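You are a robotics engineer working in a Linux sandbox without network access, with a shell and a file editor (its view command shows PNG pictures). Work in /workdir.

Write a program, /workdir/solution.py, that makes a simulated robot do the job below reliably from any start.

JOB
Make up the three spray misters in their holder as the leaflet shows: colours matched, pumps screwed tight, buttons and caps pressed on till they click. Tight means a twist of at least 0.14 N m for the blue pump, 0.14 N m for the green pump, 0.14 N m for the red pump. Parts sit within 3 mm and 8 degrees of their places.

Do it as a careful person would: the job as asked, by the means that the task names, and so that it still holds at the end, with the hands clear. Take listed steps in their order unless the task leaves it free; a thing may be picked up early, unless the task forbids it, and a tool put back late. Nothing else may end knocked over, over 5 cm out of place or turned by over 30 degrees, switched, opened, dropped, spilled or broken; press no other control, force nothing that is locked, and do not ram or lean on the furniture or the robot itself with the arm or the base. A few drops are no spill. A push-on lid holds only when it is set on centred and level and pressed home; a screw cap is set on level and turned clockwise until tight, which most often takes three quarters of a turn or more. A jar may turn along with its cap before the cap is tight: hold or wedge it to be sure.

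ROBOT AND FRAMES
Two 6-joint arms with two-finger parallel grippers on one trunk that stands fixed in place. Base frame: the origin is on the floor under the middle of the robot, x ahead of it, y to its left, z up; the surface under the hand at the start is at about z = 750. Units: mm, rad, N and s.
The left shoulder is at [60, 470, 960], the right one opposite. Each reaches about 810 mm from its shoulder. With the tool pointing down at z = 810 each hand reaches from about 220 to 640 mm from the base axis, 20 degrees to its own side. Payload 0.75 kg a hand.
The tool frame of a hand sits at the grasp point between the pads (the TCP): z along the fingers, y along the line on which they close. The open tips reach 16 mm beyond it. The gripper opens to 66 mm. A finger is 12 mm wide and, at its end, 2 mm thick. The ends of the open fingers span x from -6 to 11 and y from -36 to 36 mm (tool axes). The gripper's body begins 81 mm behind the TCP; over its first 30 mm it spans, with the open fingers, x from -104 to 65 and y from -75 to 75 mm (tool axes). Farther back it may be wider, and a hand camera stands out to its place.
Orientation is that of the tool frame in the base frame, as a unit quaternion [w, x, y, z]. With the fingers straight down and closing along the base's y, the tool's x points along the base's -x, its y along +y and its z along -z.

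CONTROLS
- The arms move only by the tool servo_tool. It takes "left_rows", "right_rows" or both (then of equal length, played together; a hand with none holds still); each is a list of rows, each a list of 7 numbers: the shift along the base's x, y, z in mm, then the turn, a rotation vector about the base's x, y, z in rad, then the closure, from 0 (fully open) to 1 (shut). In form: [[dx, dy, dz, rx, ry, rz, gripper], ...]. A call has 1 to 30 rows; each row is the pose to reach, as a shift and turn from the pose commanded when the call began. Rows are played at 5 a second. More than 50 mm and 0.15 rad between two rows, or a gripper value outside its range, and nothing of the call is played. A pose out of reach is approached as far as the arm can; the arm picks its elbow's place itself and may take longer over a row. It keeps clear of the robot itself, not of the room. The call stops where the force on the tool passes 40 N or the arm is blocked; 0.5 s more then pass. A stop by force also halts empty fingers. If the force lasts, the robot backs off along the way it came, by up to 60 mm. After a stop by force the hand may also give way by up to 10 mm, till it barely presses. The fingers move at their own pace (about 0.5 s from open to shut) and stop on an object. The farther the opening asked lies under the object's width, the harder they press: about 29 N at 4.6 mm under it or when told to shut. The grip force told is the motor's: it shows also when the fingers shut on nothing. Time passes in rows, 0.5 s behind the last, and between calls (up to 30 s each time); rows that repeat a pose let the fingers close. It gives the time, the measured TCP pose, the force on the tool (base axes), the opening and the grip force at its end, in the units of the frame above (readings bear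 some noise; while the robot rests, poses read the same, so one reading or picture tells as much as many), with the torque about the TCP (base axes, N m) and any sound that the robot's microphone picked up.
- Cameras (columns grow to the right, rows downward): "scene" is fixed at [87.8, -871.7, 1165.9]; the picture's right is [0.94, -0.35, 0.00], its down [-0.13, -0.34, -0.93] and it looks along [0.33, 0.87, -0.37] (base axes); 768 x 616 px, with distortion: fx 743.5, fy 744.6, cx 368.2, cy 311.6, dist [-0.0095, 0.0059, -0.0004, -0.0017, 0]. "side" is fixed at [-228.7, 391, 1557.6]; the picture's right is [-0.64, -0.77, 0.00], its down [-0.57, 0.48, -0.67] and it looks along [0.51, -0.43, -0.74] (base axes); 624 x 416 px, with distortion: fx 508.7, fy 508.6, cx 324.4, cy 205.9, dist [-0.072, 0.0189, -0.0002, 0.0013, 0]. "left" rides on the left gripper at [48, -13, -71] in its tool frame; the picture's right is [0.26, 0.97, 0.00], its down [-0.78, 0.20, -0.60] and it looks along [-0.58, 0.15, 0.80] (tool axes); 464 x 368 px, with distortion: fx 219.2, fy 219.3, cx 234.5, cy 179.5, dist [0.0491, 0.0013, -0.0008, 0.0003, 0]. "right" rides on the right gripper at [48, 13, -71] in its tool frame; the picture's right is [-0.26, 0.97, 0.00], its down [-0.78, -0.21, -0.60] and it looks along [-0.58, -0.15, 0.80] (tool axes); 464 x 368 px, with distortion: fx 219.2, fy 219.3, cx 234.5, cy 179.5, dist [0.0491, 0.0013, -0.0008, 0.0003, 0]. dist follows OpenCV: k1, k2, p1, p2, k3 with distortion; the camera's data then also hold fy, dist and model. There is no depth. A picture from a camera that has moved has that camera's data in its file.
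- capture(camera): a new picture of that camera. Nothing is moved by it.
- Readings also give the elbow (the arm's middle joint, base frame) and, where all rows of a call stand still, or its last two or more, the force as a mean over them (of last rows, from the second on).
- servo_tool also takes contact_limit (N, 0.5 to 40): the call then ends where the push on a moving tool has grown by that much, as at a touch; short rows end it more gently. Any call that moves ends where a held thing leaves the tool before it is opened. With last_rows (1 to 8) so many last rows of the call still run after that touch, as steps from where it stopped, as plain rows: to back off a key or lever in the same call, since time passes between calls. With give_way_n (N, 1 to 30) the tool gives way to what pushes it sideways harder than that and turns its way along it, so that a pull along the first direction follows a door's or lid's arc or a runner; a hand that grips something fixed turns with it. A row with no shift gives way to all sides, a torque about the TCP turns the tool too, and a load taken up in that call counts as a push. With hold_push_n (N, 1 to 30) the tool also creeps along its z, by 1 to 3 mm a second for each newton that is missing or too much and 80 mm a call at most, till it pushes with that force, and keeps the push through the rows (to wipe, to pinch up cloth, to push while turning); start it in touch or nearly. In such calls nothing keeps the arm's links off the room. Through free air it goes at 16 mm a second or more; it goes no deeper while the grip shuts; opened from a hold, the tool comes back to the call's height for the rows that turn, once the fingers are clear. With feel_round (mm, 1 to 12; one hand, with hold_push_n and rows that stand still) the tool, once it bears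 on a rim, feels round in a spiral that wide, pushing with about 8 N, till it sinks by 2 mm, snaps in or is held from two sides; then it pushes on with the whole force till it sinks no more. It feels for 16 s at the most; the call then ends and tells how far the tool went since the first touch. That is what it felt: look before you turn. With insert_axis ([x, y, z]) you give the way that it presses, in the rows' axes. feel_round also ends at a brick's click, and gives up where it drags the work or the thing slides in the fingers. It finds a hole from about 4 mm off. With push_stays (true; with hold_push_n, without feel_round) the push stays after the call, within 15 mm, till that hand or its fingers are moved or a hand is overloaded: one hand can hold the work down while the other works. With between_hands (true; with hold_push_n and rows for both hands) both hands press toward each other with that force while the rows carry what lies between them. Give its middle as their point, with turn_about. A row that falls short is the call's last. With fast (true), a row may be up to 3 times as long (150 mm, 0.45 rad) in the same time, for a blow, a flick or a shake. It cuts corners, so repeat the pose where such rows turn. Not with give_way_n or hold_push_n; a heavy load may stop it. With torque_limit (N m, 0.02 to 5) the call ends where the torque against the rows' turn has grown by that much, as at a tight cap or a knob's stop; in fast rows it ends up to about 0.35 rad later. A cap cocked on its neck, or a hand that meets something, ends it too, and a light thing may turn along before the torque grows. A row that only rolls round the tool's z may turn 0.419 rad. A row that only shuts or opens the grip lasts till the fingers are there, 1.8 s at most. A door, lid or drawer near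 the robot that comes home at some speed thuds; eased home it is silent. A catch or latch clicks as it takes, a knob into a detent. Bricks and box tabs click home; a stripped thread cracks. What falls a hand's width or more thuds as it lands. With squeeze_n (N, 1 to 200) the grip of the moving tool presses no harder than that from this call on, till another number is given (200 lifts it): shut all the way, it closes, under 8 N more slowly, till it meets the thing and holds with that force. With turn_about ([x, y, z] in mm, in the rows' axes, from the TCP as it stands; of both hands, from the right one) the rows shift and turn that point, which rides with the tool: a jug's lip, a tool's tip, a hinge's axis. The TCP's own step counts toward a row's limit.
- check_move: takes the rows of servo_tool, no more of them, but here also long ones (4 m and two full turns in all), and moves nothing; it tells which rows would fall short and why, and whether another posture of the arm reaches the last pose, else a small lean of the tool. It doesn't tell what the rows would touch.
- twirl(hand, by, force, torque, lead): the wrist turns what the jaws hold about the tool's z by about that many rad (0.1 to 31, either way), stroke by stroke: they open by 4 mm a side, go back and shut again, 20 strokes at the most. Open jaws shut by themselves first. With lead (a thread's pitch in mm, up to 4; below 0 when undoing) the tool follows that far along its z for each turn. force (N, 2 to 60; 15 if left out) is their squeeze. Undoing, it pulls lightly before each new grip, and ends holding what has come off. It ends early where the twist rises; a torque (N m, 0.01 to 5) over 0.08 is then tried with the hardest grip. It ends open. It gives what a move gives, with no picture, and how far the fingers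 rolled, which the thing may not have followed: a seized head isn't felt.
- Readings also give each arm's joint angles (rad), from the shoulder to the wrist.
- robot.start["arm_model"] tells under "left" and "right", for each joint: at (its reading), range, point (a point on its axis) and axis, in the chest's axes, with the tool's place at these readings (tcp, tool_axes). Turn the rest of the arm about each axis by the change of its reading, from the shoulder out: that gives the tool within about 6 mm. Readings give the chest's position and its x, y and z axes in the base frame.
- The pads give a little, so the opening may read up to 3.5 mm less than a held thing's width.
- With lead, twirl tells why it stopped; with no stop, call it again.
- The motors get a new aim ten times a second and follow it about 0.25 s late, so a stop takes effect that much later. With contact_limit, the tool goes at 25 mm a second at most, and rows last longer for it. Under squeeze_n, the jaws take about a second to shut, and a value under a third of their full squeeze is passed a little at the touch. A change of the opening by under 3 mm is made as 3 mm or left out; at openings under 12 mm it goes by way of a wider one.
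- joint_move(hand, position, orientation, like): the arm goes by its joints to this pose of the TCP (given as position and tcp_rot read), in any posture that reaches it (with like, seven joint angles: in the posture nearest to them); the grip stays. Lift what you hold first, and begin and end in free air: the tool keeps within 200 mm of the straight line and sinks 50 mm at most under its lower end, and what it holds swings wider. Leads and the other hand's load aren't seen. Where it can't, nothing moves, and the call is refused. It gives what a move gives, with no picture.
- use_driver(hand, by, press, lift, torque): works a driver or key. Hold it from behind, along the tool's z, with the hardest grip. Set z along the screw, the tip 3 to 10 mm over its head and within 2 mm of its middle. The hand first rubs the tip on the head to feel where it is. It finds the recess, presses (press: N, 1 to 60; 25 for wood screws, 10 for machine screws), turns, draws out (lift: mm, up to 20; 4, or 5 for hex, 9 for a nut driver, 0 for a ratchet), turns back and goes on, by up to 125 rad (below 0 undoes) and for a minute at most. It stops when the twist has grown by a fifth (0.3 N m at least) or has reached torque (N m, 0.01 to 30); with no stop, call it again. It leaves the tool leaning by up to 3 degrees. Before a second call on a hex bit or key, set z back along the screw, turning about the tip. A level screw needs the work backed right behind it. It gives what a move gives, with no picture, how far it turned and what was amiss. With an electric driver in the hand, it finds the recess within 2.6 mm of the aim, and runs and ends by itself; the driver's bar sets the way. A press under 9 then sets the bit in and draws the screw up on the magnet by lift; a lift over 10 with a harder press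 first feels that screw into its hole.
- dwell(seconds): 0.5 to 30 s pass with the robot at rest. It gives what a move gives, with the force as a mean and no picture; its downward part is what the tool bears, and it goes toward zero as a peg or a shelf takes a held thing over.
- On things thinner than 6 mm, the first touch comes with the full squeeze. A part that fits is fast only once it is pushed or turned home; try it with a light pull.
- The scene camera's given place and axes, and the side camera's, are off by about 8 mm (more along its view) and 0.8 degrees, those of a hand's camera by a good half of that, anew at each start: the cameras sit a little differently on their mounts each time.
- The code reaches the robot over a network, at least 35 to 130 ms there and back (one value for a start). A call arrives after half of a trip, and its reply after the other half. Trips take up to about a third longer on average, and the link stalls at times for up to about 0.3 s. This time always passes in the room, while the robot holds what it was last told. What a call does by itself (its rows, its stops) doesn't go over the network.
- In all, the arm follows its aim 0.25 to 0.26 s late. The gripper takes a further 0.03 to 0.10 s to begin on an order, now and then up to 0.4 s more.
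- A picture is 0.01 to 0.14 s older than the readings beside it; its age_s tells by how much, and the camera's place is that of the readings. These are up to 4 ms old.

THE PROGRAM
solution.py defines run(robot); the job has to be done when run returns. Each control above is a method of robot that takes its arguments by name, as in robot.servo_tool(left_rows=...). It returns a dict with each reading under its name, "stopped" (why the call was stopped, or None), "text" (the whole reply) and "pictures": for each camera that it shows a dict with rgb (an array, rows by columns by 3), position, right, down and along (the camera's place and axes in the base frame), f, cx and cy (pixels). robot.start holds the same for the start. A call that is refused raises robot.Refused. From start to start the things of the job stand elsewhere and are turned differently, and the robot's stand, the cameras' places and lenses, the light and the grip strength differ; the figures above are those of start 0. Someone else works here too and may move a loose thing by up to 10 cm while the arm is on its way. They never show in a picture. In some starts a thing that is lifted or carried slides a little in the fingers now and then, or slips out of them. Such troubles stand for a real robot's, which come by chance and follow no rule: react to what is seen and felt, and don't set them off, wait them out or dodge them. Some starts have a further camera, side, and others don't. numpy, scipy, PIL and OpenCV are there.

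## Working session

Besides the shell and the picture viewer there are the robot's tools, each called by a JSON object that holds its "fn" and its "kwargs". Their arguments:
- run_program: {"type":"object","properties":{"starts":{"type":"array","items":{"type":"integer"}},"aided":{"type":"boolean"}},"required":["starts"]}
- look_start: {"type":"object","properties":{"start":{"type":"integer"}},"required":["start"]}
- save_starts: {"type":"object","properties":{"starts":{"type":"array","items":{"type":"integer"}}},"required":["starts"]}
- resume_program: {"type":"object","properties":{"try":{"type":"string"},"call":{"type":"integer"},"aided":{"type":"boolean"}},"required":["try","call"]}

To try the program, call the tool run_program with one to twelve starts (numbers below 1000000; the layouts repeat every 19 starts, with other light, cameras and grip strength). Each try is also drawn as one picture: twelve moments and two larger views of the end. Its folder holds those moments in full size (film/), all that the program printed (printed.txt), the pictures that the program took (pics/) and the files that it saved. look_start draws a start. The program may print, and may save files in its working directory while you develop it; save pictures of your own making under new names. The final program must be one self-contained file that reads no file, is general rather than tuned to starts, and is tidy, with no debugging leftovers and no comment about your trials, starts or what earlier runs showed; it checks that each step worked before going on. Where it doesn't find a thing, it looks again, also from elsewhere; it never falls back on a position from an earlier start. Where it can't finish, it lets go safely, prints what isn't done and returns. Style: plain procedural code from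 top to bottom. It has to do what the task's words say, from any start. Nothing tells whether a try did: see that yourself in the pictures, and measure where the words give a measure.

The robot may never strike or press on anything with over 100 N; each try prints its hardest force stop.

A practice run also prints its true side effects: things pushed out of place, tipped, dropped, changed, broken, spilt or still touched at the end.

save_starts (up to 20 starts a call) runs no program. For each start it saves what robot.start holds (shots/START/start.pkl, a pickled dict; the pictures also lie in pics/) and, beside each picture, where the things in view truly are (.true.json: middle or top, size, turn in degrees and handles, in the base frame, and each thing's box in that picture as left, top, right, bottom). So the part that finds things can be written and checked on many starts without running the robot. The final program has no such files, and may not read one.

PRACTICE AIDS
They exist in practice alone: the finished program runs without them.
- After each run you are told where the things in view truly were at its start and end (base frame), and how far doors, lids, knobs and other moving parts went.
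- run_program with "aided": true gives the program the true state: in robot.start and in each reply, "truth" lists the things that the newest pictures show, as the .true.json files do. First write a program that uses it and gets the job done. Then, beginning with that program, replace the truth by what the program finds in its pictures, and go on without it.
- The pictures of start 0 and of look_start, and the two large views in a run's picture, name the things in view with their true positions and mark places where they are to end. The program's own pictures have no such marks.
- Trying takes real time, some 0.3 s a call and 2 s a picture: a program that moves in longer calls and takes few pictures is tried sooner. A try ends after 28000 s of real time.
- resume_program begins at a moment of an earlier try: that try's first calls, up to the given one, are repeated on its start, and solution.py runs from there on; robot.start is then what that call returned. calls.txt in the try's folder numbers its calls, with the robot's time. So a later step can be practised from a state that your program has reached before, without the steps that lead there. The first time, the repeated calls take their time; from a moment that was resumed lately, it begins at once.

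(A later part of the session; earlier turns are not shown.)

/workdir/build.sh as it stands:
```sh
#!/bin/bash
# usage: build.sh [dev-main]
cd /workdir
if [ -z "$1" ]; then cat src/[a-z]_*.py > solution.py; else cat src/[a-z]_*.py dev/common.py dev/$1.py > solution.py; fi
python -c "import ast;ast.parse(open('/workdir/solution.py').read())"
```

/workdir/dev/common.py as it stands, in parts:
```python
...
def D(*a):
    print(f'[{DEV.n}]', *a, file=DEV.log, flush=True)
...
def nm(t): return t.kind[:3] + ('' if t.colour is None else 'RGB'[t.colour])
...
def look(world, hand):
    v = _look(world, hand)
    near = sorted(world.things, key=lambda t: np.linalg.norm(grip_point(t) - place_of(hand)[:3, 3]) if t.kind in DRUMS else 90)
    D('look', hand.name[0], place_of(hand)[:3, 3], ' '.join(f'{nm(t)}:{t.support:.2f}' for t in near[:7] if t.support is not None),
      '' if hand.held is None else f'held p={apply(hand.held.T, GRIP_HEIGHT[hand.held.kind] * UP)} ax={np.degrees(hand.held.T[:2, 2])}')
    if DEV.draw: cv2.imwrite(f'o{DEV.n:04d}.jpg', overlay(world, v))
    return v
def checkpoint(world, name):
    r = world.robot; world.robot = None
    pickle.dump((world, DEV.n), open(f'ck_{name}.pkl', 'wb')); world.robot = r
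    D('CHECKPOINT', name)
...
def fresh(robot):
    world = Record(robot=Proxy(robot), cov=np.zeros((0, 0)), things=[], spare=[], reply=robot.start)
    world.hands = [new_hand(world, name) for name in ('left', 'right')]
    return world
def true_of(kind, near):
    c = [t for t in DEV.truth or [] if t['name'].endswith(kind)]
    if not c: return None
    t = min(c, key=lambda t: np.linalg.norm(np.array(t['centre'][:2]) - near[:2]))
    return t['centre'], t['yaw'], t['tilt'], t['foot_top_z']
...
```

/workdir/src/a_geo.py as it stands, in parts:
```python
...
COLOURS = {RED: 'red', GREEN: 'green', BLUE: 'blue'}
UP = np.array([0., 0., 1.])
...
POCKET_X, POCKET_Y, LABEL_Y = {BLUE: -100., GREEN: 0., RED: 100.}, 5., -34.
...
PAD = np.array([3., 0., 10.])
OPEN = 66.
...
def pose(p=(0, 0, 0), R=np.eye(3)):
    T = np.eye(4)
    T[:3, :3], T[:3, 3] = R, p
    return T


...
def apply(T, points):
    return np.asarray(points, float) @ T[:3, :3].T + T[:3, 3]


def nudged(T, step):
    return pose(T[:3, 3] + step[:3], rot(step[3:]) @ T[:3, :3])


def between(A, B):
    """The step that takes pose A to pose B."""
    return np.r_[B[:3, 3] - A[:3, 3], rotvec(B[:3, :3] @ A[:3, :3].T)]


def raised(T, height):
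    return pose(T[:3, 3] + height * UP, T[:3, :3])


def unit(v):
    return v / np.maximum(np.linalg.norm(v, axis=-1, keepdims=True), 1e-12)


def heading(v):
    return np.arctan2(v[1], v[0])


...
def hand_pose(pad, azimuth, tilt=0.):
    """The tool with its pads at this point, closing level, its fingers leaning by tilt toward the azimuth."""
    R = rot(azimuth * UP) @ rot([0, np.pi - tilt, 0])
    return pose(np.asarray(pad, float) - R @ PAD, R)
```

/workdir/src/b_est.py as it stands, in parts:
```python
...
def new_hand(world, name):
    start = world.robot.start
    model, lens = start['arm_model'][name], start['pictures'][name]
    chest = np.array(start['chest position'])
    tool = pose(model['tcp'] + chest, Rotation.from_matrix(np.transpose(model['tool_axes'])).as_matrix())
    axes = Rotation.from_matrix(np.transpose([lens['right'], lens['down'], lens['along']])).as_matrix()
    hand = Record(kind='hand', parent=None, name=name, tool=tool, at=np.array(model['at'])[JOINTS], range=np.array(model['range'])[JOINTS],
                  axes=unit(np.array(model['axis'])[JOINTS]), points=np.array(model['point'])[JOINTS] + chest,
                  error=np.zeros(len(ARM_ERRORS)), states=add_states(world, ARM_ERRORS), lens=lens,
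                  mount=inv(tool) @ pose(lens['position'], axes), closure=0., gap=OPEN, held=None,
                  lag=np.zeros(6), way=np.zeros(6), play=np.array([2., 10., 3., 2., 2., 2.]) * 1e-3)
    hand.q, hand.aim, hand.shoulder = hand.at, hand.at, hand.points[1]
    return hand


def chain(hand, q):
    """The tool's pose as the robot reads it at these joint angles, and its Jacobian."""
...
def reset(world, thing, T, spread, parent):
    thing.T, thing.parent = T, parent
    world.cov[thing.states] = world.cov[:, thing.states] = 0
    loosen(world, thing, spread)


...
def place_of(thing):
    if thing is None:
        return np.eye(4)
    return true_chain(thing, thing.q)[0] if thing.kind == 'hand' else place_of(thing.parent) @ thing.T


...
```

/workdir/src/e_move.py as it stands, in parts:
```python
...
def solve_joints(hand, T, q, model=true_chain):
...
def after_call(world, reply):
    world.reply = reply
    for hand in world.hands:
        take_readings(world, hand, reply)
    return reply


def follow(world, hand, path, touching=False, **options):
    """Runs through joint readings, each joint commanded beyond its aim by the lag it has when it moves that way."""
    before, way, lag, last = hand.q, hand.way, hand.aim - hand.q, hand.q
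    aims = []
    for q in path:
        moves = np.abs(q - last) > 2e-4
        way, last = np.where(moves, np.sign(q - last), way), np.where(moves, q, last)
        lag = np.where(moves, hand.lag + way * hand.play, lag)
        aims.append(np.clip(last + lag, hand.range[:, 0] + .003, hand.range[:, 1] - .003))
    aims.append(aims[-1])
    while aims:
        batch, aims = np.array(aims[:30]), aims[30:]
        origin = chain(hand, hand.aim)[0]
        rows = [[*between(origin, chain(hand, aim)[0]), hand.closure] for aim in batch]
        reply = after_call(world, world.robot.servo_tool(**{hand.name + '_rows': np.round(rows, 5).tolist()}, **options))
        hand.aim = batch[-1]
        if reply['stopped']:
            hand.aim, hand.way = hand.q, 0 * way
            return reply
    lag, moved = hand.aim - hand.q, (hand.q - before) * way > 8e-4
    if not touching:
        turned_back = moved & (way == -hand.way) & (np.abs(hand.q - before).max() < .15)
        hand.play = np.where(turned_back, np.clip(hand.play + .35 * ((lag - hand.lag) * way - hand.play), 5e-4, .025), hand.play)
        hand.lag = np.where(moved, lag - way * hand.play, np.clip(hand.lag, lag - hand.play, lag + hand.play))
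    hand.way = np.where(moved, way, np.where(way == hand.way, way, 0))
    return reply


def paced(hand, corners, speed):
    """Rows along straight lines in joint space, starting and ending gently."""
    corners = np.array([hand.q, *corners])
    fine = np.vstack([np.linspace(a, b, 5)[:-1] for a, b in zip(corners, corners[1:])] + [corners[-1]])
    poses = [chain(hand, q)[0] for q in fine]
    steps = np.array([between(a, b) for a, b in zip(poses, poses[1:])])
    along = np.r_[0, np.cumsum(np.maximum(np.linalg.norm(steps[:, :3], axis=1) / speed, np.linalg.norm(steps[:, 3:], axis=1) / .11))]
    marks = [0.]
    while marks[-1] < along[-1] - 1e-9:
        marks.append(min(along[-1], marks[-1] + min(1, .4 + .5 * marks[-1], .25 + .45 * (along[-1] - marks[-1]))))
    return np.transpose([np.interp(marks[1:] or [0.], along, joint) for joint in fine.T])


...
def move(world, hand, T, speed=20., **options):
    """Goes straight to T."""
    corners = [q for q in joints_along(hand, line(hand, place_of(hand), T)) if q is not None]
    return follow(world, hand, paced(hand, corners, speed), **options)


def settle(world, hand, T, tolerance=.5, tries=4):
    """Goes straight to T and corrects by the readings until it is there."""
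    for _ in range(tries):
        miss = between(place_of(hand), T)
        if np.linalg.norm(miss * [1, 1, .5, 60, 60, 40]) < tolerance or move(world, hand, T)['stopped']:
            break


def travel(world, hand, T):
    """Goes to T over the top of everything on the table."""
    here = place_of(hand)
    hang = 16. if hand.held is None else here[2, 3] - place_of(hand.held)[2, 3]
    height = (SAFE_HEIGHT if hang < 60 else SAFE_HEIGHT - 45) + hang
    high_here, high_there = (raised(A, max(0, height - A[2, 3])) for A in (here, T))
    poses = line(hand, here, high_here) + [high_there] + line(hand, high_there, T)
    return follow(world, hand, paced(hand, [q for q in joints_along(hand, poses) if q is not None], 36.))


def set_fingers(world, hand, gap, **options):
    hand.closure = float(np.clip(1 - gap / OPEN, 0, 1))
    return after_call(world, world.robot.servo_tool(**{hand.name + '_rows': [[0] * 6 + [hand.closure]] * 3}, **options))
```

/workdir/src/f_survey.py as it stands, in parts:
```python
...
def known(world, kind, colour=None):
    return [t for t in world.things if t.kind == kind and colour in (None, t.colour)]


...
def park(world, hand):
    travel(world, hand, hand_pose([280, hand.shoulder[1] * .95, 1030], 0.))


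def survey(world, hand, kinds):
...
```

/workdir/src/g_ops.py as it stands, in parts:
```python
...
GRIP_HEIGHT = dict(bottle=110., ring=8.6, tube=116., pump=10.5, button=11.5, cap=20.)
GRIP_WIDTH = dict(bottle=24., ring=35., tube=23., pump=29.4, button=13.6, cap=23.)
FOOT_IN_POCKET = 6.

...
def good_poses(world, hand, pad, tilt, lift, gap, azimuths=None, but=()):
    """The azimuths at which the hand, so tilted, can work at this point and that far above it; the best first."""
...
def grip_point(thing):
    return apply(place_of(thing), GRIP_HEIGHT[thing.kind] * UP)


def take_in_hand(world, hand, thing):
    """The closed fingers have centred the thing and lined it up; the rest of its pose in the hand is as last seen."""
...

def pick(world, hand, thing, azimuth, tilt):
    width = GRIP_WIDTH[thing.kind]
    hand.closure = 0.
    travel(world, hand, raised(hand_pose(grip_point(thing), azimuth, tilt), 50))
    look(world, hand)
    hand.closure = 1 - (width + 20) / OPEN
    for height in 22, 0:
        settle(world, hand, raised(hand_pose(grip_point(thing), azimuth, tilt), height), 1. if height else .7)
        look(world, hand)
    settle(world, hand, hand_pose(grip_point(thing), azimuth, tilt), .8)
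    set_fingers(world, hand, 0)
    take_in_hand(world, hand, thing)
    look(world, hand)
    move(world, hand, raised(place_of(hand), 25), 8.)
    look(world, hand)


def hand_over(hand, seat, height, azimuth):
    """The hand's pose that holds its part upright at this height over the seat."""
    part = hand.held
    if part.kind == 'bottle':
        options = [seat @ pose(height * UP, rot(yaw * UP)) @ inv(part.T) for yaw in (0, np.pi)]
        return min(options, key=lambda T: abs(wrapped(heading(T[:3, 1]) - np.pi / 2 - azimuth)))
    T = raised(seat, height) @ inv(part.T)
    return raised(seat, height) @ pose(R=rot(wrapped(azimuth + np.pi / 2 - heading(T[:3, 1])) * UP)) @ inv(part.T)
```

```bash
cd /workdir; cat runs/009*/log.txt
```

```text
[3] tiny cmd [-0.   0.  -0.1  0.   0.  -0. ] dq [ 0.1  0.3  0.8  0.  -1.3  0. ] dp [-0.  -0.1 -0.4] F [ 1.3 -1.1  1.7]
[4] tiny cmd [-0.   0.  -0.1  0.   0.  -0. ] dq [-0.1  0.2  0.2 -0.   0.  -0. ] dp [ 0.   0.1 -0.2] F [ 0.7 -0.2  1.3]
[5] tiny cmd [-0.   0.  -0.1  0.   0.  -0. ] dq [ 0.   0.   1.2 -0.2 -0.5 -0. ] dp [-0.1  0.1 -0.4] F [ 0.3 -0.1  2. ]
[6] tiny cmd [-0.   0.  -0.1  0.   0.  -0. ] dq [ 0.2  0.8 -0.5  0.  -0.3  0. ] dp [-0.  -0.2 -0.3] F [ 0.9 -1.   1.1]
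[7] tiny cmd [-0.   0.  -0.1  0.   0.  -0. ] dq [0.  0.2 0.3 0.  0.1 0. ] dp [-0.1  0.1 -0.3] F [ 0.2 -0.6  1.9]
[8] tiny cmd [-0.   0.  -0.1  0.   0.  -0. ] dq [0.2 0.  0.7 0.  0.4 0. ] dp [-0.2  0.1 -0.3] F [-0.4 -0.1  1.8]
[9] tiny cmd [-0.   0.  -0.1  0.   0.  -0. ] dq [ 0.   0.3  0.1 -0.  -0.1 -0. ] dp [-0.   0.  -0.2] F [-0.2  0.2  1.4]
[10] z cmd [ -0.    3.4  13.8   0.  -17.1  -0. ] dq [  0.1   2.2  13.3  -0.2 -17.4  -0.5] dp [ 0.1 -0.2 -5. ] F [-2.2  3.   1.1]
[11] z cmd [ -0.    3.9  12.8   0.  -16.7  -0. ] dq [  0.2   2.9  10.1   0.1 -15.8  -1. ] dp [ 0.2 -0.4 -4.4] F [ 0.1 -0.7  2. ]
[12] z1row cmd [-0.   0.7  2.1  0.  -2.7 -0. ] dq [-0.1  0.3  2.1 -0.  -2.9 -0. ] dp [ 0.1  0.  -0.8] F [ 1.1 -1.4  2.6]
[13] z1row cmd [-0.   0.7  2.   0.  -2.7 -0. ] dq [-0.   1.   2.7 -0.  -4.2 -0. ] dp [ 0.1 -0.1 -1.3] F [ 0.5 -1.2  2. ]
[14] z1row cmd [-0.   0.7  2.   0.  -2.7 -0. ] dq [ 0.1  0.6  2.   0.  -1.5  0. ] dp [-0.2  0.1 -1.1] F [ 0.4 -0.9  1.2]
[15] z1row cmd [-0.   0.7  2.   0.  -2.7 -0. ] dq [-0.4  0.6  6.   1.9 -3.2 -0.1] dp [-0.5  0.6 -2.4] F [ 2.1 -1.5  1.7]
[16] z1row cmd [-0.   0.7  2.   0.  -2.7 -0. ] dq [ 0.   0.1  1.2  0.  -1.8 -0. ] dp [ 0.  -0.  -0.4] F [-0.9  0.6  2.2]
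[17] z1row cmd [-0.   0.8  1.9  0.  -2.7 -0. ] dq [-0.1  0.9 -0.4 -0.  -0.7 -0. ] dp [ 0.1 -0.1 -0.4] F [-1.1  1.7  1.8]
[18] z1row cmd [-0.   0.8  1.9  0.  -2.7 -0. ] dq [-0.1  1.7  5.5 -0.  -6.5 -0.1] dp [-0.   0.2 -2.6] F [ 0.3 -1.5  1. ]
[19] z1row cmd [-0.   0.8  1.9  0.  -2.7 -0. ] dq [ 0.1 -0.2  3.4  0.  -3.5  0. ] dp [-0.1  0.1 -0.9] F [ 1.1 -1.2  2.2]
[20] z1row cmd [-0.   0.8  1.9  0.  -2.7 -0. ] dq [ 0.2  0.3  0.3 -0.6 -1.8 -0. ] dp [ 0.1 -0.2 -0.2] F [-1.2  0.5  1.3]
[21] z5row cmd [-0.   0.8  1.8  0.  -2.6 -0. ] dq [-0.   2.1  0.5 -0.  -2.6 -0. ] dp [ 0.1 -0.1 -1.3] F [0.3 0.5 2.1]
[22] z5row cmd [-0.   0.8  1.8  0.  -2.6 -0. ] dq [ 0.1  1.7  1.1  0.5 -3.2  0.1] dp [-0.  -0.3 -1.2] F [-1.2  0.9  2.3]
[23] z5row cmd [-0.   0.8  1.8  0.  -2.6 -0. ] dq [-0.3  0.6  0.5  0.1  0.3 -0. ] dp [-0.   0.3 -0.6] F [0.  1.9 1.3]
[24] z5row cmd [-0.   0.8  1.8  0.  -2.6 -0. ] dq [ 0.1  1.4 -0.1  0.1 -3.9 -0.2] dp [ 0.3 -0.5 -0.5] F [-0.5  0.2  2.4]
[25] z5row cmd [-0.   0.9  1.8  0.  -2.6 -0. ] dq [ 0.2  0.9  8.2  0.1 -5.1  0.2] dp [-0.7  0.8 -3.3] F [0.2 0.2 0.6]
[26] z5row cmd [-0.   0.9  1.7  0.  -2.6 -0. ] dq [ 0.1  0.3  1.2 -0.2 -3.1 -0. ] dp [ 0.1 -0.2 -0.4] F [ 0.2 -1.6  1.4]
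[27] z5row cmd [-0.   0.9  1.7  0.  -2.6 -0. ] dq [-0.1  0.1  0.8  0.2  0.8 -0. ] dp [-0.1  0.3 -0.4] F [-0.9 -0.1  0.7]
[28] z5row cmd [-0.   0.9  1.7  0.  -2.6 -0. ] dq [ 0.1  3.3 -0.1  0.1 -0.3 -1.5] dp [-0.2  0.1 -2.1] F [-1.4  2.2  0.3]
[29] z5row cmd [-0.   0.9  1.7  0.  -2.6 -0. ] dq [-0.   0.3  0.9 -0.  -5.4 -0. ] dp [ 0.5 -0.6 -0.1] F [ 0.4 -1.4  2.1]
[30] J3 cmd [ 0. -0. -2.  0. -0. -0.] dq [ 0.1 -0.2  1.2  0.  -0.7  0. ] dp [-0.1  0.1 -0.3] F [-2.   1.4  0.8]
[31] J3 cmd [ 0. -0. -2.  0. -0. -0.] dq [-0.4  1.1 -1.  -0.1  3.5 -0.1] dp [-0.1  0.6 -0.6] F [-5.4  7.5  0.5]
[32] J3 cmd [ 0. -0. -2.  0. -0. -0.] dq [ 0.   3.8 -6.7  0.2  3.5  0. ] dp [ 0.3 -0.5 -0.2] F [-6.4  8.1 -1.3]
[33] J3 cmd [ 0. -0. -2.  0. -0. -0.] dq [ 0.4  1.2 -1.4 -0.  -8.1 -0.2] dp [ 0.8 -1.5  0.5] F [ 1.5 -1.5  1.5]
[34] J3 cmd [ 0. -0. -2.  0. -0. -0.] dq [0.1 0.1 0.1 0.  0.  0. ] dp [-0.1 -0.  -0.1] F [-1.7  2.2  0.1]
[35] J3 cmd [ 0. -0. -2.  0. -0. -0.] dq [0. 0. 0. 0. 0. 0.] dp [0. 0. 0.] F [-1.6  3.4 -0.1]
[36] J3 cmd [ 0. -0. -2.  0. -0. -0.] dq [-0.  -0.2 -9.  -0.2  8.   0. ] dp [ 0.4 -0.5  2.9] F [-5.8  7.9 -1.1]
[37] J3 cmd [ 0. -0. -2.  0. -0. -0.] dq [ 0.   3.2 -9.5  0.   6.4  0. ] dp [ 0.4 -0.6  1. ] F [-6.3  8.5  0.1]
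[38] J3 cmd [ 0. -0. -2.  0. -0. -0.] dq [ -0.2   0.8   8.9  -0.1 -13.7  -0.1] dp [ 0.3 -0.2 -2.8] F [ 1.9 -3.2  0.2]
[39] J5 cmd [-0. -0.  0.  0. -2. -0.] dq [-0.1 -0.2  0.7 -0.  -0.2 -0. ] dp [-0.   0.1 -0.1] F [ 2.6 -2.4  0.8]
[40] J5 cmd [-0. -0.  0.  0. -2. -0.] dq [ 0.2 -0.  -3.4  0.1  2.7  0.1] dp [ 0.1 -0.3  1.1] F [-3.8  6.6 -0.4]
[41] J5 cmd [ 0. -0.  0.  0. -2. -0.] dq [-0.1  0.5 -1.5  0.6  0.2  0.5] dp [ 0.1 -0.2  0.2] F [-1.2  1.7  0.4]
[42] J5 cmd [-0. -0.  0.  0. -2. -0.] dq [0. 0. 0. 0. 0. 0.] dp [0. 0. 0.] F [-0.9  1.6  0.5]
[43] J5 cmd [ 0. -0.  0.  0. -2. -0.] dq [-0.   0.2 -0.2 -0.  -0.2 -0. ] dp [ 0.1 -0.1  0. ] F [-0.8  1.8 -0.2]
[44] J5 cmd [ 0. -0.  0.  0. -2. -0.] dq [  0.3   0.8   7.1  -4.8 -17.    1.6] dp [ 1.3 -0.7 -1.8] F [ 2.2 -2.7  1.2]
[45] J5 cmd [-0. -0.  0.  0. -2. -0.] dq [0. 0. 0. 0. 0. 0.] dp [0. 0. 0.] F [0.2 0.1 0.1]
[46] J5 cmd [ 0. -0.  0.  0. -2. -0.] dq [0. 0. 0. 0. 0. 0.] dp [0. 0. 0.] F [ 0.5 -0.2  0.1]
[47] J5 cmd [ 0. -0.  0.  0. -2. -0.] dq [-0.2 -1.2 -7.4 -0.1  4.9 -0.2] dp [ 0.6 -0.7  3.2] F [-5.7  7.4 -0.2]
[48] J1 cmd [-2. -0.  0.  0. -0. -0.] dq [ 0.1  0.5 -1.2  0.   0.5  0. ] dp [ 0.  -0.1  0.1] F [-4.7  7.  -0.9]
[49] J1 cmd [-2. -0.  0.  0. -0. -0.] dq [-0.   0.1 -0.1 -0.2 -0.1 -0.5] dp [0.1 0.  0. ] F [-1.7  1.2  1.3]
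[50] J1 cmd [-2. -0.  0.  0. -0. -0.] dq [-0.6 -0.2  1.5 -1.2 -7.5  0.6] dp [ 1.1 -0.5  0.2] F [ 2.  -3.7  1.7]
[51] J1 cmd [-2. -0.  0.  0. -0. -0.] dq [-3.3  0.2  4.   0.1 -2.   0.3] dp [ 1.4  1.7 -1.5] F [ 2.5 -4.1  0.2]
[52] J1 cmd [-2. -0.  0.  0. -0. -0.] dq [ 0.   0.1  0.  -0.  -0.1 -0. ] dp [-0.   0.  -0.1] F [ 1.9 -3.6 -0.4]
[53] J1 cmd [-2. -0.  0.  0. -0. -0.] dq [-4.1 -0.2 -0.1  3.3  4.1 -2.3] dp [ 1.3  1.8 -0.2] F [-2.9  5.1  0.2]
[54] J1 cmd [-2. -0.  0.  0. -0. -0.] dq [-2.5 -0.   0.3  1.6  0.2 -0.4] dp [ 1.   0.9 -0.1] F [-1.   1.8 -0.8]
[55] J1 cmd [-2. -0.  0.  0. -0. -0.] dq [-2.4  0.1 -0.2  0.4 -0.2 -1.4] dp [1.3 0.8 0. ] F [-2.5  2.3 -0.7]
[56] J1 cmd [-2. -0.  0.  0. -0. -0.] dq [-3.2 -0.2  0.1  1.   0.2 -3.1] dp [1.5 1.2 0.1] F [-2.5  3.1 -0.8]
```

```bash
cd /workdir; python - <<'E'
s=open('src/e_move.py').read()
a=s.index('def follow(');b=s.index('def paced(')
s=s[:a]+'''def play_of(hand, q):
    """How far friction lets each joint stay behind its command."""
    return np.array([.003, 2.7e-5 * abs(chain(hand, q)[1][2, 1]), .003, .002, .003, .002])


def send(world, hand, poses, **options):
    """Commands these poses, one a row."""
    for first in range(0, len(poses), 30):
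        batch = poses[first:first + 30]
        rows = np.round([[*between(hand.sent, T), hand.closure] for T in batch], 5).tolist()
        reply = after_call(world, world.robot.servo_tool(**{hand.name + '_rows': rows}, **options))
        hand.sent = chain(hand, hand.q)[0] if reply['stopped'] else batch[-1]
        if reply['stopped']:
            break
    return reply


def lag_of(hand):
    aim = solve_joints(hand, hand.sent, hand.q, chain)
    return np.zeros(6) if aim is None else aim - hand.q


def follow(world, hand, path, **options):
    """Runs through joint readings, each joint commanded beyond its aim by the lag it has when it moves that way."""
    before, last, lag, way = hand.q, hand.q, lag_of(hand), np.zeros(6)
    poses = []
    for q in path:
        moves = np.abs(q - last) > 1e-3
        way, last = np.where(moves, np.sign(q - last), way), np.where(moves, q, last)
        lag = np.where(moves, hand.sag + way * play_of(hand, q), lag)
        poses.append(chain(hand, np.clip(q + lag, hand.range[:, 0] + .01, hand.range[:, 1] - .005))[0])
    reply = send(world, hand, poses + poses[-1:], **options)
    if not reply['stopped']:
        lag, play = lag_of(hand), play_of(hand, hand.q)
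        hand.sag += .6 * np.where(np.abs(hand.q - before) > .02, np.clip(lag - way * play - hand.sag, -.015, .015), 0)
        hand.way = way[0] or hand.way
    return reply


'''+s[b:]
a=s.index('def settle(');b=s.index('def travel(')
s=s[:a]+'''def step_down(world, hand, miss, drop):
    """One short shift down that also works off a level miss. Descending keeps the lifting joints taut, so they obey closely."""
    outward = apply(place_of(hand), PAD) - hand.shoulder
    across = unit(np.cross(hand.axes[0], outward))
    aside = miss @ across
    shift = .7 * (miss - aside * across) * [1, 1, 0] - drop * UP
    if abs(aside) > .3:
        slack = 0 if np.sign(aside) == hand.way else .003 * np.hypot(*outward[:2])
        hand.way = np.sign(aside)
        shift += (.8 * aside + hand.way * slack) * across
    return send(world, hand, [nudged(hand.sent, np.r_[shift, 0, 0, 0])] * 2)


'''+s[b:]
open('src/e_move.py','w').write(s)
s=open('src/b_est.py').read()
s=s.replace("lag=np.zeros(6), way=np.zeros(6), play=np.array([2., 10., 3., 2., 2., 2.]) * 1e-3)","sent=tool, sag=np.zeros(6), way=0.)").replace("hand.q, hand.aim, hand.shoulder = hand.at, hand.at, hand.points[1]","hand.q, hand.shoulder = hand.at, hand.points[1]")
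open('src/b_est.py','w').write(s)
E
cat > dev/m2.py <<'E'
def main(robot):
    world = fresh(robot); L, R = world.hands; out = []; rng = np.random.default_rng(0)
    for h, o in (L, R), (R, L):
      park(world, o); s = np.sign(h.shoulder[1])
      for k in range(12):
        p = np.array([[330, 300, 900], [380, 50, 900], [440, -60, 900]][k % 3] * np.array([1, s, 1]) + rng.uniform(-15, 15, 3)); tilt = [0, 0, .45][k % 3]
        G = hand_pose(p, heading(p - h.shoulder) + rng.uniform(-.3, .3), tilt)
        travel(world, h, raised(G, 35)); rec = []
        out_ = unit((p - h.shoulder) * [1, 1, 0]); A = np.array([out_, np.cross(UP, out_), UP])
        for i in range(25):
            miss = p - apply(place_of(h), PAD); left = -miss[2]; rec.append(np.r_[A @ miss, between(place_of(h), G)[3:] * 1e3])
            if left < .5: break
            step_down(world, h, miss, min(left, np.clip(.3 * left, 1.5, 6)))
        rec = np.array(rec); out.append(rec)
        D(h.name[0], k % 3, len(rec), 'z0', rec[0, 2].round(1), 'ori', rec[-1, 3:].round(), 'rad', rec[:, 0], 'tan', rec[:, 1])
    pickle.dump(out, open('out.pkl', 'wb'))
E
./build.sh m2
```

```text
(no output)
```

{"fn": "run_program", "kwargs": {"starts": [3]}}

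```text
start 3: the program ran to its end; ended at 314 s after 262 calls; force stops 0; side effects: none; picture: runs/010_start3/film.png
truly, at the start (base frame, mm): bottle holder middle [486.0, -103.0, 767.0], turned 35.0 degrees; blue bottle middle [567.0, 187.0, 814.0], turned -77.0 degrees; blue neck ring middle [461.0, 255.0, 758.0], turned -85.0 degrees; dip tube middle [603.0, -323.0, 818.0], turned -94.0 degrees; green bottle middle [555.0, 338.0, 814.0], turned -91.0 degrees; green neck ring middle [467.0, 185.0, 758.0], turned -85.0 degrees; dip tube middle [599.0, -382.0, 818.0], turned -94.0 degrees; red bottle middle [561.0, 263.0, 814.0], turned -82.0 degrees; red neck ring middle [455.0, 324.0, 758.0], turned -85.0 degrees; dip tube middle [595.0, -442.0, 818.0], turned -94.0 degrees; blue pump middle [549.0, -309.0, 772.0], turned -94.0 degrees; spray button middle [501.0, -305.0, 761.0], turned -94.0 degrees; dust cap middle [456.0, -324.0, 769.0], turned -94.0 degrees; green pump middle [539.0, -448.0, 772.0], turned -94.0 degrees; spray button middle [497.0, -365.0, 761.0], turned -94.0 degrees; dust cap middle [451.0, -384.0, 769.0], turned -94.0 degrees
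truly, at the end (base frame, mm): bottle holder middle [486.0, -103.0, 767.0], turned 35.0 degrees; blue bottle middle [567.0, 187.0, 814.0], turned -77.0 degrees; blue neck ring middle [461.0, 255.0, 758.0], turned -85.0 degrees; dip tube middle [603.0, -323.0, 818.0], turned -94.0 degrees; green bottle middle [555.0, 338.0, 814.0], turned -91.0 degrees; green neck ring middle [467.0, 185.0, 758.0], turned -85.0 degrees; dip tube middle [599.0, -382.0, 818.0], turned -94.0 degrees; red bottle middle [561.0, 263.0, 814.0], turned -82.0 degrees; red neck ring middle [455.0, 324.0, 758.0], turned -85.0 degrees; dip tube middle [595.0, -442.0, 818.0], turned -94.0 degrees; blue pump middle [549.0, -309.0, 772.0], turned -94.0 degrees; spray button middle [501.0, -305.0, 761.0], turned -94.0 degrees; dust cap middle [456.0, -324.0, 769.0], turned -94.0 degrees; green pump middle [539.0, -448.0, 772.0], turned -94.0 degrees; spray button middle [497.0, -365.0, 761.0], turned -94.0 degrees; dust cap middle [451.0, -384.0, 769.0], turned -94.0 degrees
calls 262 real 176
```

```bash
cd /workdir; cat runs/010*/log.txt | sed 's/  */ /g'
```

```text
[13] l 0 12 z0 -37.6 ori [ 10. -15. 3.] rad [ 1.6 0.2 0.3 0. 0.1 0.3 -0.2 0.2 -0.1 -0. -0.4 -0.1] tan [-2.4 0.6 0.5 0.4 -0.4 -0.5 -0.4 -0.3 -0.3 -0.1 -0. 0.1]
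[21] l 1 8 z0 -29.4 ori [ -9. -27. -0.] rad [ 1.5 -0.6 0.5 0.3 0.8 0.8 1. 0.7] tan [ 6.9 -0.4 -0.4 -0.4 0.3 0.3 0.3 0.2]
[31] l 2 10 z0 -31.6 ori [ 5. -25. 8.] rad [-0.5 -0.1 0.9 0.3 -0.2 0.4 -0.1 0. 0.1 0.8] tan [ 3.3 1. 1. 0.7 0.5 -0.4 -0.6 -0.8 -0.6 -0.9]
[44] l 0 13 z0 -40.0 ori [23. 21. -7.] rad [-1.6 0.1 0.6 -0.5 0.6 0.1 -0.5 0.4 0.7 0.4 0.1 -0.9 0. ] tan [-1.7 -0.1 -0.1 0. -0. 0.1 0.4 0.4 0.4 0.4 -0.3 -0.4 -0.3]
[54] l 1 10 z0 -30.3 ori [-3. -5. -8.] rad [ 0.9 0.4 -0.4 -0.5 -0. -0.1 -0.2 0.3 0.3 0.4] tan [ 4.1 0.5 0.2 0.4 -0.1 -0. -0.2 -0.4 -0.6 0.1]
[68] l 2 14 z0 -29.5 ori [ 5. -0. 9.] rad [-0.1 -0.1 0.7 -0.3 0.3 0. 0.2 0.2 0.2 0.3 0.3 -0.5 -0.8 0.9] tan [ 2.9 0.7 0.1 0.5 -0.1 -0.2 -0.2 -0.1 -0.2 -0.3 -0.4 -0.4 -0.4 0. ]
[81] l 0 13 z0 -42.1 ori [16. 28. -6.] rad [-1.3 -0.8 0.8 0.1 -0.3 -0.3 0.2 0.2 0.4 -0.5 0.2 -0.1 0.1] tan [-1.8 -1.5 -0.8 0.4 0.4 0.4 -0.3 -0.4 -0.2 -0.4 -0.2 0. 0.5]
[92] l 1 11 z0 -27.8 ori [ -6. -11. 6.] rad [ 2.7 0.5 -1.4 -0. -0.1 -0.9 0.7 -0. -0. 0.1 0.2] tan [ 2.5 -0.7 -0.9 0.5 0.3 0.4 0.5 0.5 0.3 0.3 0.2]
[100] l 2 8 z0 -31.0 ori [-13. -16. 8.] rad [-0.7 -0.6 -0.3 0.7 0.5 0.9 1.3 1.3] tan [ 1. 1.1 1.1 -0.4 -0.4 -0.5 -0.3 0.1]
[112] l 0 12 z0 -38.5 ori [ 5. 14. -3.] rad [-0.4 -0.4 -1.1 0.1 0.2 0.2 0.8 -0. -0. -0.5 0.1 0. ] tan [-2.8 -1.4 -0.2 0.4 0.4 0.4 0.4 -0.5 -0.4 -0.5 -0.5 -0. ]
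[123] l 1 11 z0 -29.4 ori [-1. -3. -4.] rad [ 0.4 -1.5 0.1 -0.7 0.2 0.3 0.4 0.3 -0.2 -0.3 0.6] tan [1.2 1. 0.3 0.3 0.3 0.1 0.2 0.2 0.3 0.2 0.3]
[133] l 2 10 z0 -30.8 ori [ 5. -3. 6.] rad [ 0.2 -0.3 0.1 0.4 -0.3 -0.6 -0.2 0.2 -0. 0.1] tan [ 3.5 1.6 -0.1 0.3 -0.1 -0.3 -0.5 -0.2 -0.2 -0.1]
[146] r 0 12 z0 -33.5 ori [-4. -8. -7.] rad [ 4.7 1.1 -1.9 -0.6 0.3 0. 0.2 -0.2 -0.2 0.1 0.3 -0.2] tan [-1.1 -0.7 0.3 0.5 0.4 0.5 0.1 -0. -0.3 -0.2 -0.2 0.5]
[156] r 1 10 z0 -26.4 ori [ 3. -10. -3.] rad [ 1.3 -0.7 -0. 0. -0.4 0.1 0.3 0.3 -0.1 0.1] tan [-1.6 -0.2 0. 0. 0.1 0.2 0.2 0.2 0.3 0.4]
[167] r 2 11 z0 -27.3 ori [ 0. -9. -4.] rad [-0.2 0.8 -1. 0.6 0.8 0.6 0.4 -1. -0.2 -0.4 0.8] tan [-3.9 1.1 0.9 -0.6 -0.8 -0.7 0.5 0.5 0.5 -0.1 -0. ]
[179] r 0 12 z0 -41.8 ori [-11. 3. 1.] rad [-1.1 0.5 -0.4 -0.4 -0.7 -0. 1. 0.4 -0.3 0.2 -0.1 -0.2] tan [ 1.9 -0. -0. -0.1 -0.5 -0.4 0.4 0.7 0.4 -0.1 -0.5 -0.5]
[188] r 1 9 z0 -28.3 ori [10. -9. -2.] rad [-0.4 0.8 0.3 -0.8 0.1 0.1 -0.1 -0.8 0.4] tan [-5. 0.5 0.6 0.7 0.8 0.4 0.1 -0.3 -0.4]
[198] r 2 10 z0 -29.0 ori [ 5. -8. -1.] rad [-0.4 0.8 0.2 0.6 0.1 0.4 -0.1 0.3 0.1 0.2] tan [ 0.7 0.9 0.9 1. -0.9 -1.2 -0.3 0.4 0.5 0.5]
[210] r 0 12 z0 -42.3 ori [-8. 17. 9.] rad [ 1.5 -0.1 0.2 -0.2 -0.2 -0.5 -0.6 -0.3 0.5 0.2 0.2 0.1] tan [ 0.9 1.1 0. 0.1 0.1 0.2 0.1 0.2 0.1 0.1 -0. 0.2]
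[219] r 1 9 z0 -31.7 ori [ 5. -6. 3.] rad [ 0.1 -0.7 -0.7 0.5 -0.4 -0.6 0.8 0.2 0.2] tan [-2.2 -0.3 0.3 0.5 0.4 0.2 0.4 -0.3 -0.1]
[230] r 2 11 z0 -32.7 ori [-7. 4. 1.] rad [ 0.6 0.3 0.3 -0.4 1.7 1.6 -0.2 -2.3 -0.3 -0.5 -0.3] tan [ 1.3 1.4 -0.7 -0.6 0.4 0.3 0.6 -0.5 -0. -0.1 -0. ]
[242] r 0 12 z0 -38.1 ori [-12. 13. -1.] rad [-2.3 -0.8 -0.7 0.7 -0.3 0.6 -0.3 0.3 -0.1 -0. 0.5 0.1] tan [ 1.6 1.2 -1. -0.4 -0. -0.1 0.3 0.4 0.2 -0.4 -0.4 0.3]
[252] r 1 10 z0 -31.9 ori [ 7. -3. 1.] rad [-1.8 -1.4 -0.6 0.8 -0.2 -0. 0. -0.2 -0.4 1.2] tan [-2.4 0.8 1.1 0. -0.4 -0.3 -0.4 -0.4 -0.3 -0.1]
[262] r 2 10 z0 -39.6 ori [ 5. -4. 6.] rad [ 0.5 0.7 1.1 -0.4 0.1 -0.6 0.3 -0.1 0. 0.6] tan [ 0.7 1. -1. -0.5 -0.4 0.1 0.2 0.6 0.8 0.3]
```

```bash
cd /workdir; python - <<'E'
s=open('src/g_ops.py').read()
s=s.replace("FOOT_IN_POCKET = 6.","FOOT_IN_POCKET = 12.")
a=s.index('def pick(');b=s.index('def hand_over(')
s=s[:a]+'''def lower(world, hand, goal, point, until=0., looks=(), longest=6.):
    """Steps down till this point of the hand is that high over its place in the pose goal(), looking at the given heights.

    Gives False where something holds the hand up.
    """
    looks, behind = list(looks), 0.
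    for count in range(60):
        here = place_of(hand)
        while looks and (apply(here, point) - apply(goal(), point))[2] < looks[0]:
            looks = [height for height in looks[1:] if height < (apply(here, point) - apply(goal(), point))[2] - 1]
            look(world, hand)
            here = place_of(hand)
        miss = apply(goal(), point) - apply(here, point)
        left, turn = -miss[2] - until, between(here, goal())[3:]
        if left < .6:
            return True
        drop = min(left, np.clip(.3 * left, 1.5, longest))
        turn = turn * (left > 10 and count % 2 and np.linalg.norm(turn) > .013)
        if step_down(world, hand, miss, drop, turn, here[:3, :3] @ point)['stopped']:
            return False
        behind = max(0, behind + .85 * drop - (apply(here, point) - apply(place_of(hand), point))[2]) * (count > 1 or left < 10)
        trace(world, hand, miss, behind)
        if behind > 4:
            return False
    return False


def pick(world, hand, thing, azimuth, tilt):
    def goal():
        return hand_pose(grip_point(thing), azimuth, tilt)

    hand.closure = 0.
    travel(world, hand, raised(goal(), 45))
    look(world, hand)
    hand.closure = 1 - (GRIP_WIDTH[thing.kind] + 20) / OPEN
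    lower(world, hand, goal, PAD, looks=[26, 5], longest=8.)
    set_fingers(world, hand, 0)
    take_in_hand(world, hand, thing)
    look(world, hand)
    move(world, hand, raised(place_of(hand), 25), 8.)
    look(world, hand)


'''+s[b:]
open('src/g_ops.py','w').write(s)
s=open('src/e_move.py').read()
s=s.replace("def step_down(world, hand, miss, drop):","def step_down(world, hand, miss, drop, turn, lever):")
s=s.replace("shift = .7 * (miss - aside * across) * [1, 1, 0] - drop * UP","along = (miss - aside * across) * [1, 1, 0]\n    shift = along * (.45 if np.linalg.norm(along) < 1 else .75) - drop * UP - np.cross(turn, lever)")
s=s.replace("if abs(aside) > .3:","if abs(aside) > .35:").replace("np.r_[shift, 0, 0, 0])] * 2)","np.r_[shift, turn])] * 2)")
open('src/e_move.py','w').write(s)
E
cat >> dev/common.py <<'E'
def trace(world, hand, miss, behind):
    if behind > 2: D('   step', miss, 'behind', round(behind, 1), 'F', hand.force)
E
cat > dev/m1.py <<'E'
SEAT = dict(ring=94., tube=7.5, pump=104., button=132., cap=122.)
ENTRY = dict(bottle=22., ring=26., tube=113., pump=18., button=9., cap=24.)
def tr(world, t): return true_of(t.kind, place_of(t)[:3, 3])
def put(world, h, part, parent, local, az, until):
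    seat = lambda: place_of(parent) @ local
    goal = lambda: hand_over(h, seat(), 0, az)
    e = ENTRY[part.kind]
    travel(world, h, raised(goal(), e + 28)); look(world, h)
    for k in range(4):
        ok = lower(world, h, goal, part.T[:3, 3], e + 1, [e + 14, e + 5])
        ok = ok and lower(world, h, goal, part.T[:3, 3], until, [e + 2], 3. if part.kind != 'tube' else 8.)
        look(world, h); m = between(seat(), place_of(part))
        D('PUT', nm(part), ok, m[:3], np.degrees(place_of(part)[:2, 2]), 'true', tr(world, part), tr(world, parent))
        if ok or m[2] < e - 4: break
        move(world, h, raised(goal(), e + 20), 8.)
def release(world, h, part, parent, local):
    set_fingers(world, h, GRIP_WIDTH[part.kind] + 16); h.held = None
    reset(world, part, local, [.5, .5, 3, .02, .02, .03], parent)
    look(world, h)
    move(world, h, raised(place_of(h), 30)); look(world, h); D('SEATED', nm(part), part.T[:3, 3], tr(world, part))
def main(robot):
    world = fresh(robot); L, R = world.hands
    survey(world, R, ['holder', 'pump', 'tube', 'button', 'cap']); park(world, R)
    survey(world, L, ['holder', 'ring', 'bottle'])
    holder = known(world, 'holder')[0]
    pocket = lambda c: pose([POCKET_X[c], POCKET_Y, FOOT_IN_POCKET])
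    seat_of = lambda c: place_of(holder) @ pocket(c)
    order = lambda h: sorted(COLOURS, key=lambda c: -np.linalg.norm(seat_of(c)[:2, 3] - h.shoulder[:2]))
    for c in order(L):
        b = known(world, 'bottle', c)[0]; plan = None
        for tilt in np.radians([0, 10, 20, 30, 40]):
            for az in good_poses(world, L, apply(seat_of(c), 110 * UP), tilt, 50, 44):
                a0 = az + heading(place_of(b)[:, 0]) - heading(seat_of(c)[:, 0])
                a = next(good_poses(world, L, grip_point(b), tilt, 45, 44, [a0, a0 + np.pi], [b]), None)
                if a is not None: plan = tilt, a, az; break
            if plan: break
        D('plan', c, np.degrees(plan))
        tilt, a, az = plan
        pick(world, L, b, a, tilt)
        put(world, L, b, holder, pocket(c), az, 0.)
        release(world, L, b, holder, pocket(c))
    checkpoint(world, 'bottles')
    for kind, h in ('ring', L), ('tube', R):
        if h is R: park(world, L)
        for c in order(h):
            b = known(world, 'bottle', c)[0]; local = pose(SEAT[kind] * UP)
            part = [t for t in known(world, kind, c if kind in ('ring', 'pump') else None) if t.parent is None][0]
            w = GRIP_WIDTH[kind] + 20
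            for tilt in np.radians([0, 10, 20, 30, 40]):
                az = next(good_poses(world, h, apply(place_of(b) @ local, GRIP_HEIGHT[kind] * UP), tilt, ENTRY[kind] + 20, w, None, [b] + [t for t in world.things if t.parent is b]), None)
                a = next(good_poses(world, h, grip_point(part), tilt, 45, w, None, [part]), None)
                if a is not None and az is not None: break
            D('plan', kind, c, np.degrees([tilt, a, az]))
            pick(world, h, part, a, tilt)
            if kind == 'tube': move(world, h, raised(place_of(h), 85), 15.); look(world, h)
            put(world, h, part, b, local, az, -3. if kind == 'ring' else 0.)
            release(world, h, part, b, local)
        checkpoint(world, kind)
E
./build.sh m1
```

```text
(no output)
```

{"fn": "run_program", "kwargs": {"starts": [9], "aided": true}}

```text
start 9: the program ran to its end; ended at 404 s after 405 calls; force stops 0; side effects: mist tube1 is still touched; picture: runs/011_start9/film.png
truly, at the start (base frame, mm): bottle holder middle [343.0, -5.0, 767.0], turned -131.0 degrees; blue bottle middle [420.0, 267.0, 814.0], turned -80.0 degrees; blue neck ring middle [317.0, 339.0, 758.0], turned -88.0 degrees; dip tube middle [426.0, -232.0, 818.0], turned -87.0 degrees; green bottle middle [414.0, 419.0, 814.0], turned -94.0 degrees; green neck ring middle [320.0, 269.0, 758.0], turned -88.0 degrees; dip tube middle [429.0, -291.0, 818.0], turned -87.0 degrees; red bottle middle [417.0, 343.0, 814.0], turned -85.0 degrees; red neck ring middle [314.0, 409.0, 758.0], turned -88.0 degrees; dip tube middle [432.0, -351.0, 818.0], turned -87.0 degrees; blue pump middle [370.0, -224.0, 772.0], turned -87.0 degrees; spray button middle [322.0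, -227.0, 761.0], turned -87.0 degrees; dust cap middle [280.0, -251.0, 769.0], turned -87.0 degrees; green pump middle [378.0, -364.0, 772.0], turned -87.0 degrees; spray button middle [325.0, -287.0, 761.0], turned -87.0 degrees; dust cap middle [283.0, -311.0, 769.0], turned -87.0 degrees
truly, at the end (base frame, mm): bottle holder middle [343.0, -5.0, 767.0], turned -131.0 degrees; blue bottle middle [411.0, 67.0, 822.0], turned -131.0 degrees; blue neck ring middle [412.0, 66.0, 860.0], turned -110.0 degrees; dip tube middle [412.0, 67.0, 827.0], turned -46.0 degrees; green bottle middle [347.0, -8.0, 822.0], turned -131.0 degrees; green neck ring middle [348.0, -8.0, 860.0], turned -107.0 degrees; dip tube middle [360.0, -28.0, 959.0], turned 82.0 degrees; red bottle middle [281.0, -84.0, 822.0], turned -133.0 degrees; red neck ring middle [282.0, -84.0, 860.0], turned -143.0 degrees; dip tube middle [426.0, -351.0, 818.0], turned -85.0 degrees; blue pump middle [362.0, -225.0, 772.0], turned -86.0 degrees; spray button middle [314.0, -229.0, 761.0], turned -86.0 degrees; dust cap middle [272.0, -254.0, 769.0], turned -86.0 degrees; green pump middle [372.0, -365.0, 772.0], turned -86.0 degrees; spray button middle [318.0, -288.0, 761.0], turned -86.0 degrees; dust cap middle [276.0, -314.0, 769.0], turned -86.0 degrees
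and, [nudged(hand.sent, np.r_[shift, turn])] * 2)
  File "solution.py", line 697, in send
    reply = after_call(world, world.robot.servo_tool(**{hand.name + '_rows': rows}, **options))
                              ~~~~~~~~~~~~~~~~~~~~~~^^^^^^^^^^^^^^^^^^^^^^^^^^^^^^^^^^^^^^^^^^
  File "solution.py", line 956, in f
    o = getattr(s.r, k)(**kw)
           ~~~~~~~~~~~~^^
Refused: row 1 steps farther than a row can; nothing moved

calls 405 real 399
```

```bash
cd /workdir; grep -v "look" runs/011*/log.txt | sed 's/  */ /g;s/\.0//g' | cut -c1-220
```

```text
[21] plan 0 [ 10. 337.5 -68.3]
[48] step [ 0.6 -1.2 -26.7] behind 3.6 F [-1.4 2.3 -2.3]
[49] step [ 0.2 -0.7 -27.5] behind 5.5 F [-1.2 3.8 -2.1]
[50] PUT botR False [-0. -0.1 28.4] [-0. -0.4] true ([281, -84, 850], -133, 1, [790, 911]) ([343, -5, 767], -131, 0, [750, 784])
[57] step [ 0.1 0. -28.9] behind 2.5 F [ 3.7 -12.4 1.3]
[71] step [-0. 0.5 -3.8] behind 2.3 F [ 1.9 -6.4 0.6]
[73] PUT botR True [-0.3 0.2 0.4] [-0.1 0.5] true ([281, -82, 822], -133, 1, [762, 882]) ([343, -5, 767], -131, 0, [750, 784])
[77] SEATED botR [99.5 4.7 13.6] ([281, -83, 822], -133, 0, [762, 882])
[77] plan 1 [ 0. 338.3 -59.2]
[107] step [ 0.1 -0.9 -25.9] behind 2.7 F [ 5.7 -8.2 0.7]
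[108] step [ -0.8 0.4 -25.9] behind 4 F [ 5.8 -7.1 0. ]
[109] PUT botG False [ 1. -0.8 26. ] [-0.4 0.4] true ([348, -8, 847], -132, 1, [787, 907]) ([343, -5, 767], -131, 0, [750, 784])
[127] step [-0. 0.4 -5.1] behind 2.6 F [-0.5 -1.2 1.6]
[130] step [ 0.2 0.1 -1.2] behind 2.1 F [ 0.7 -2.6 4.8]
[131] step [-0. 0.4 -1.1] behind 2.9 F [ 3.2 -5.9 9.4]
[132] step [-0.1 0.6 -1. ] behind 3.7 F [ 2.8 -5. 9. ]
[133] step [-0.3 0.7 -1. ] behind 4.8 F [ 3.8 -4.4 10.5]
[134] PUT botG False [ 0.4 -1.4 1.3] [-0. -0.] true ([348, -9, 822], -132, 1, [762, 883]) ([343, -5, 767], -131, 0, [750, 784])
[138] SEATED botG [-0.2 5.6 14. ] ([347, -8, 822], -132, 0, [762, 882])
[138] plan 2 [ 0. 362.3 -48.9]
[181] PUT botB True [-0.3 -0.5 -0.1] [-0.1 -0.2] true ([411, 66, 822], -131, 0, [762, 882]) ([343, -5, 767], -131, 0, [750, 784])
[185] SEATED botB [-99.5 5. 14.4] ([411, 67, 822], -131, 0, [762, 882])
[185] CHECKPOINT bottles
[185] plan ring 0 [ 10. -13.3 -68.3]
[217] step [ 0.7 0.1 -28.4] behind 2.1 F [ 2.8 -5.5 1.7]
[227] step [ -0.1 -0.4 -12.4] behind 3.3 F [ 0.1 -1.3 0.7]
[231] step [-0.4 0.1 -2.8] behind 2.6 F [ 0.8 -0.7 7.2]
[232] step [-0.5 0.5 -2.2] behind 2.9 F [ 1.7 -3. 5.1]
[233] step [-0.7 0.7 -1.1] behind 2.2 F [ 1.9 -4.7 8.5]
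[234] step [-0.8 0.8 0.8] behind 3.3 F [ 2.1 -5.9 9.4]
[235] step [-0.9 1. 1. ] behind 4.3 F [ 2.5 -4.6 10.5]
[236] PUT rinR False [ 0.9 -0.9 -1.2] [-0.3 1.5] true ([283, -84, 858], -143, 1, [853, 863]) ([281, -84, 821], -133, 0, [760, 881])
[240] SEATED rinR [ 0.2 0.6 94.7] ([282, -84, 860], -143, 0, [856, 865])
[240] plan ring 1 [ 0. -37.8 -59.1]
[280] step [ 1. -0.5 -10.6] behind 2.5 F [-2.9 4.9 -0.2]
[282] step [ 0.2 0.4 -5.6] behind 3.9 F [-0.6 1. 1.9]
[286] step [-1.3 -0.1 1.5] behind 2.9 F [ 2.8 -6. 9.2]
[287] step [-1.7 0.4 1.5] behind 4.6 F [ 3.9 -4.9 11.1]
[288] PUT rinG False [ 1.2 -0.2 -0.3] [-0.8 1.1] true ([349, -8, 859], -107, 0, [855, 864]) ([347, -8, 821], -131, 0, [761, 881])
[292] SEATED rinG [-0.4 0.7 93.9] ([348, -8, 860], -107, 0, [856, 865])
[292] plan ring 2 [ 0. -27. -49.]
[320] step [ 0.9 -2. -14. ] behind 2.6 F [ 1.4 -1. -0.9]
[325] step [ 0.4 -0.2 -2.4] behind 2.6 F [ 6. -5.8 -0.8]
[326] step [-0.2 0.4 -2.1] behind 3.5 F [ 4.3 -5.6 -0.2]
[327] step [-0.3 0.6 -1.6] behind 3.7 F [ 6. -5.9 1.7]
[328] step [-0.1 0.4 -0.6] behind 4.3 F [ 5.7 -5.9 2.9]
[329] PUT rinB False [ 0.1 -0.4 1. ] [-1. 0.6] true ([412, 66, 860], -110, 2, [855, 865]) ([411, 67, 822], -131, 0, [761, 882])
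[333] SEATED rinB [ 0.2 0.5 94.2] ([412, 66, 860], -110, 0, [856, 865])
[333] CHECKPOINT ring
[334] plan tube 2 [30. 33.3 57.1]
[371] step [ 1.3 -0.7 -38.7] behind 2.8 F [2.6 4.7 1.6]
[372] step [ 0.2 -1.3 -34.7] behind 2.2 F [3.1 4.2 0.4]
[373] step [ 0. 0.3 -27.3] behind 7.6 F [-3.2 -7.1 0.1]
[374] PUT tub False [ 1.2 1.2 25.9] [-1.1 -0.6] true ([413, 67, 854], -53, 3, [796, 912]) ([411, 67, 822], -131, 0, [762, 882])
[378] SEATED tub [-0.3 -0.2 6.8] ([412, 67, 827], -46, 0, [770, 885])
[378] plan tube 1 [ 0. 26.1 208.5]
[405] Traceback (most recent call last):
 File "solution.py", line 989, in run
 try: main(robot)
 ~~~~^^^^^^^
 File "solution.py", line 1060, in main
 put(world, h, part, b, local, az, -3. if kind == 'ring' else 0.)
 ~~~^^^^^^^^^^^^^^^^^^^^^^^^^^^^^^^^^^^^^^^^^^^^^^^^^^^^^^^^^^^^^
 File "solution.py", line 1014, in put
 ok = lower(world, h, goal, part.T[:3, 3], e + 1, [e + 14, e + 5])
 File "solution.py", line 910, in lower
 if step_down(world, hand, miss, drop, turn, here[:3, :3] @ point)['stopped']:
 ~~~~~~~~~^^^^^^^^^^^^^^^^^^^^^^^^^^^^^^^^^^^^^^^^^^^^^^^^^^^^^
 File "solution.py", line 766, in step_down
 return send(world, hand, [nudged(hand.sent, np.r_[shift, turn])] * 2)
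 File "solution.py", line 697, in send
 reply = after_call(world, world.robot.servo_tool(**{hand.name + '_rows': rows}, **options))
 ~~~~~~~~~~~~~~~~~~~~~~^^^^^^^^^^^^^^^^^^^^^^^^^^^^^^^^^^^^^^^^^^
 File "solution.py", line 956, in f
 o = getattr(s.r, k)(**kw)
 ~~~~~~~~~~~~^^
Refused: row 1 steps farther than a row can; nothing moved
```

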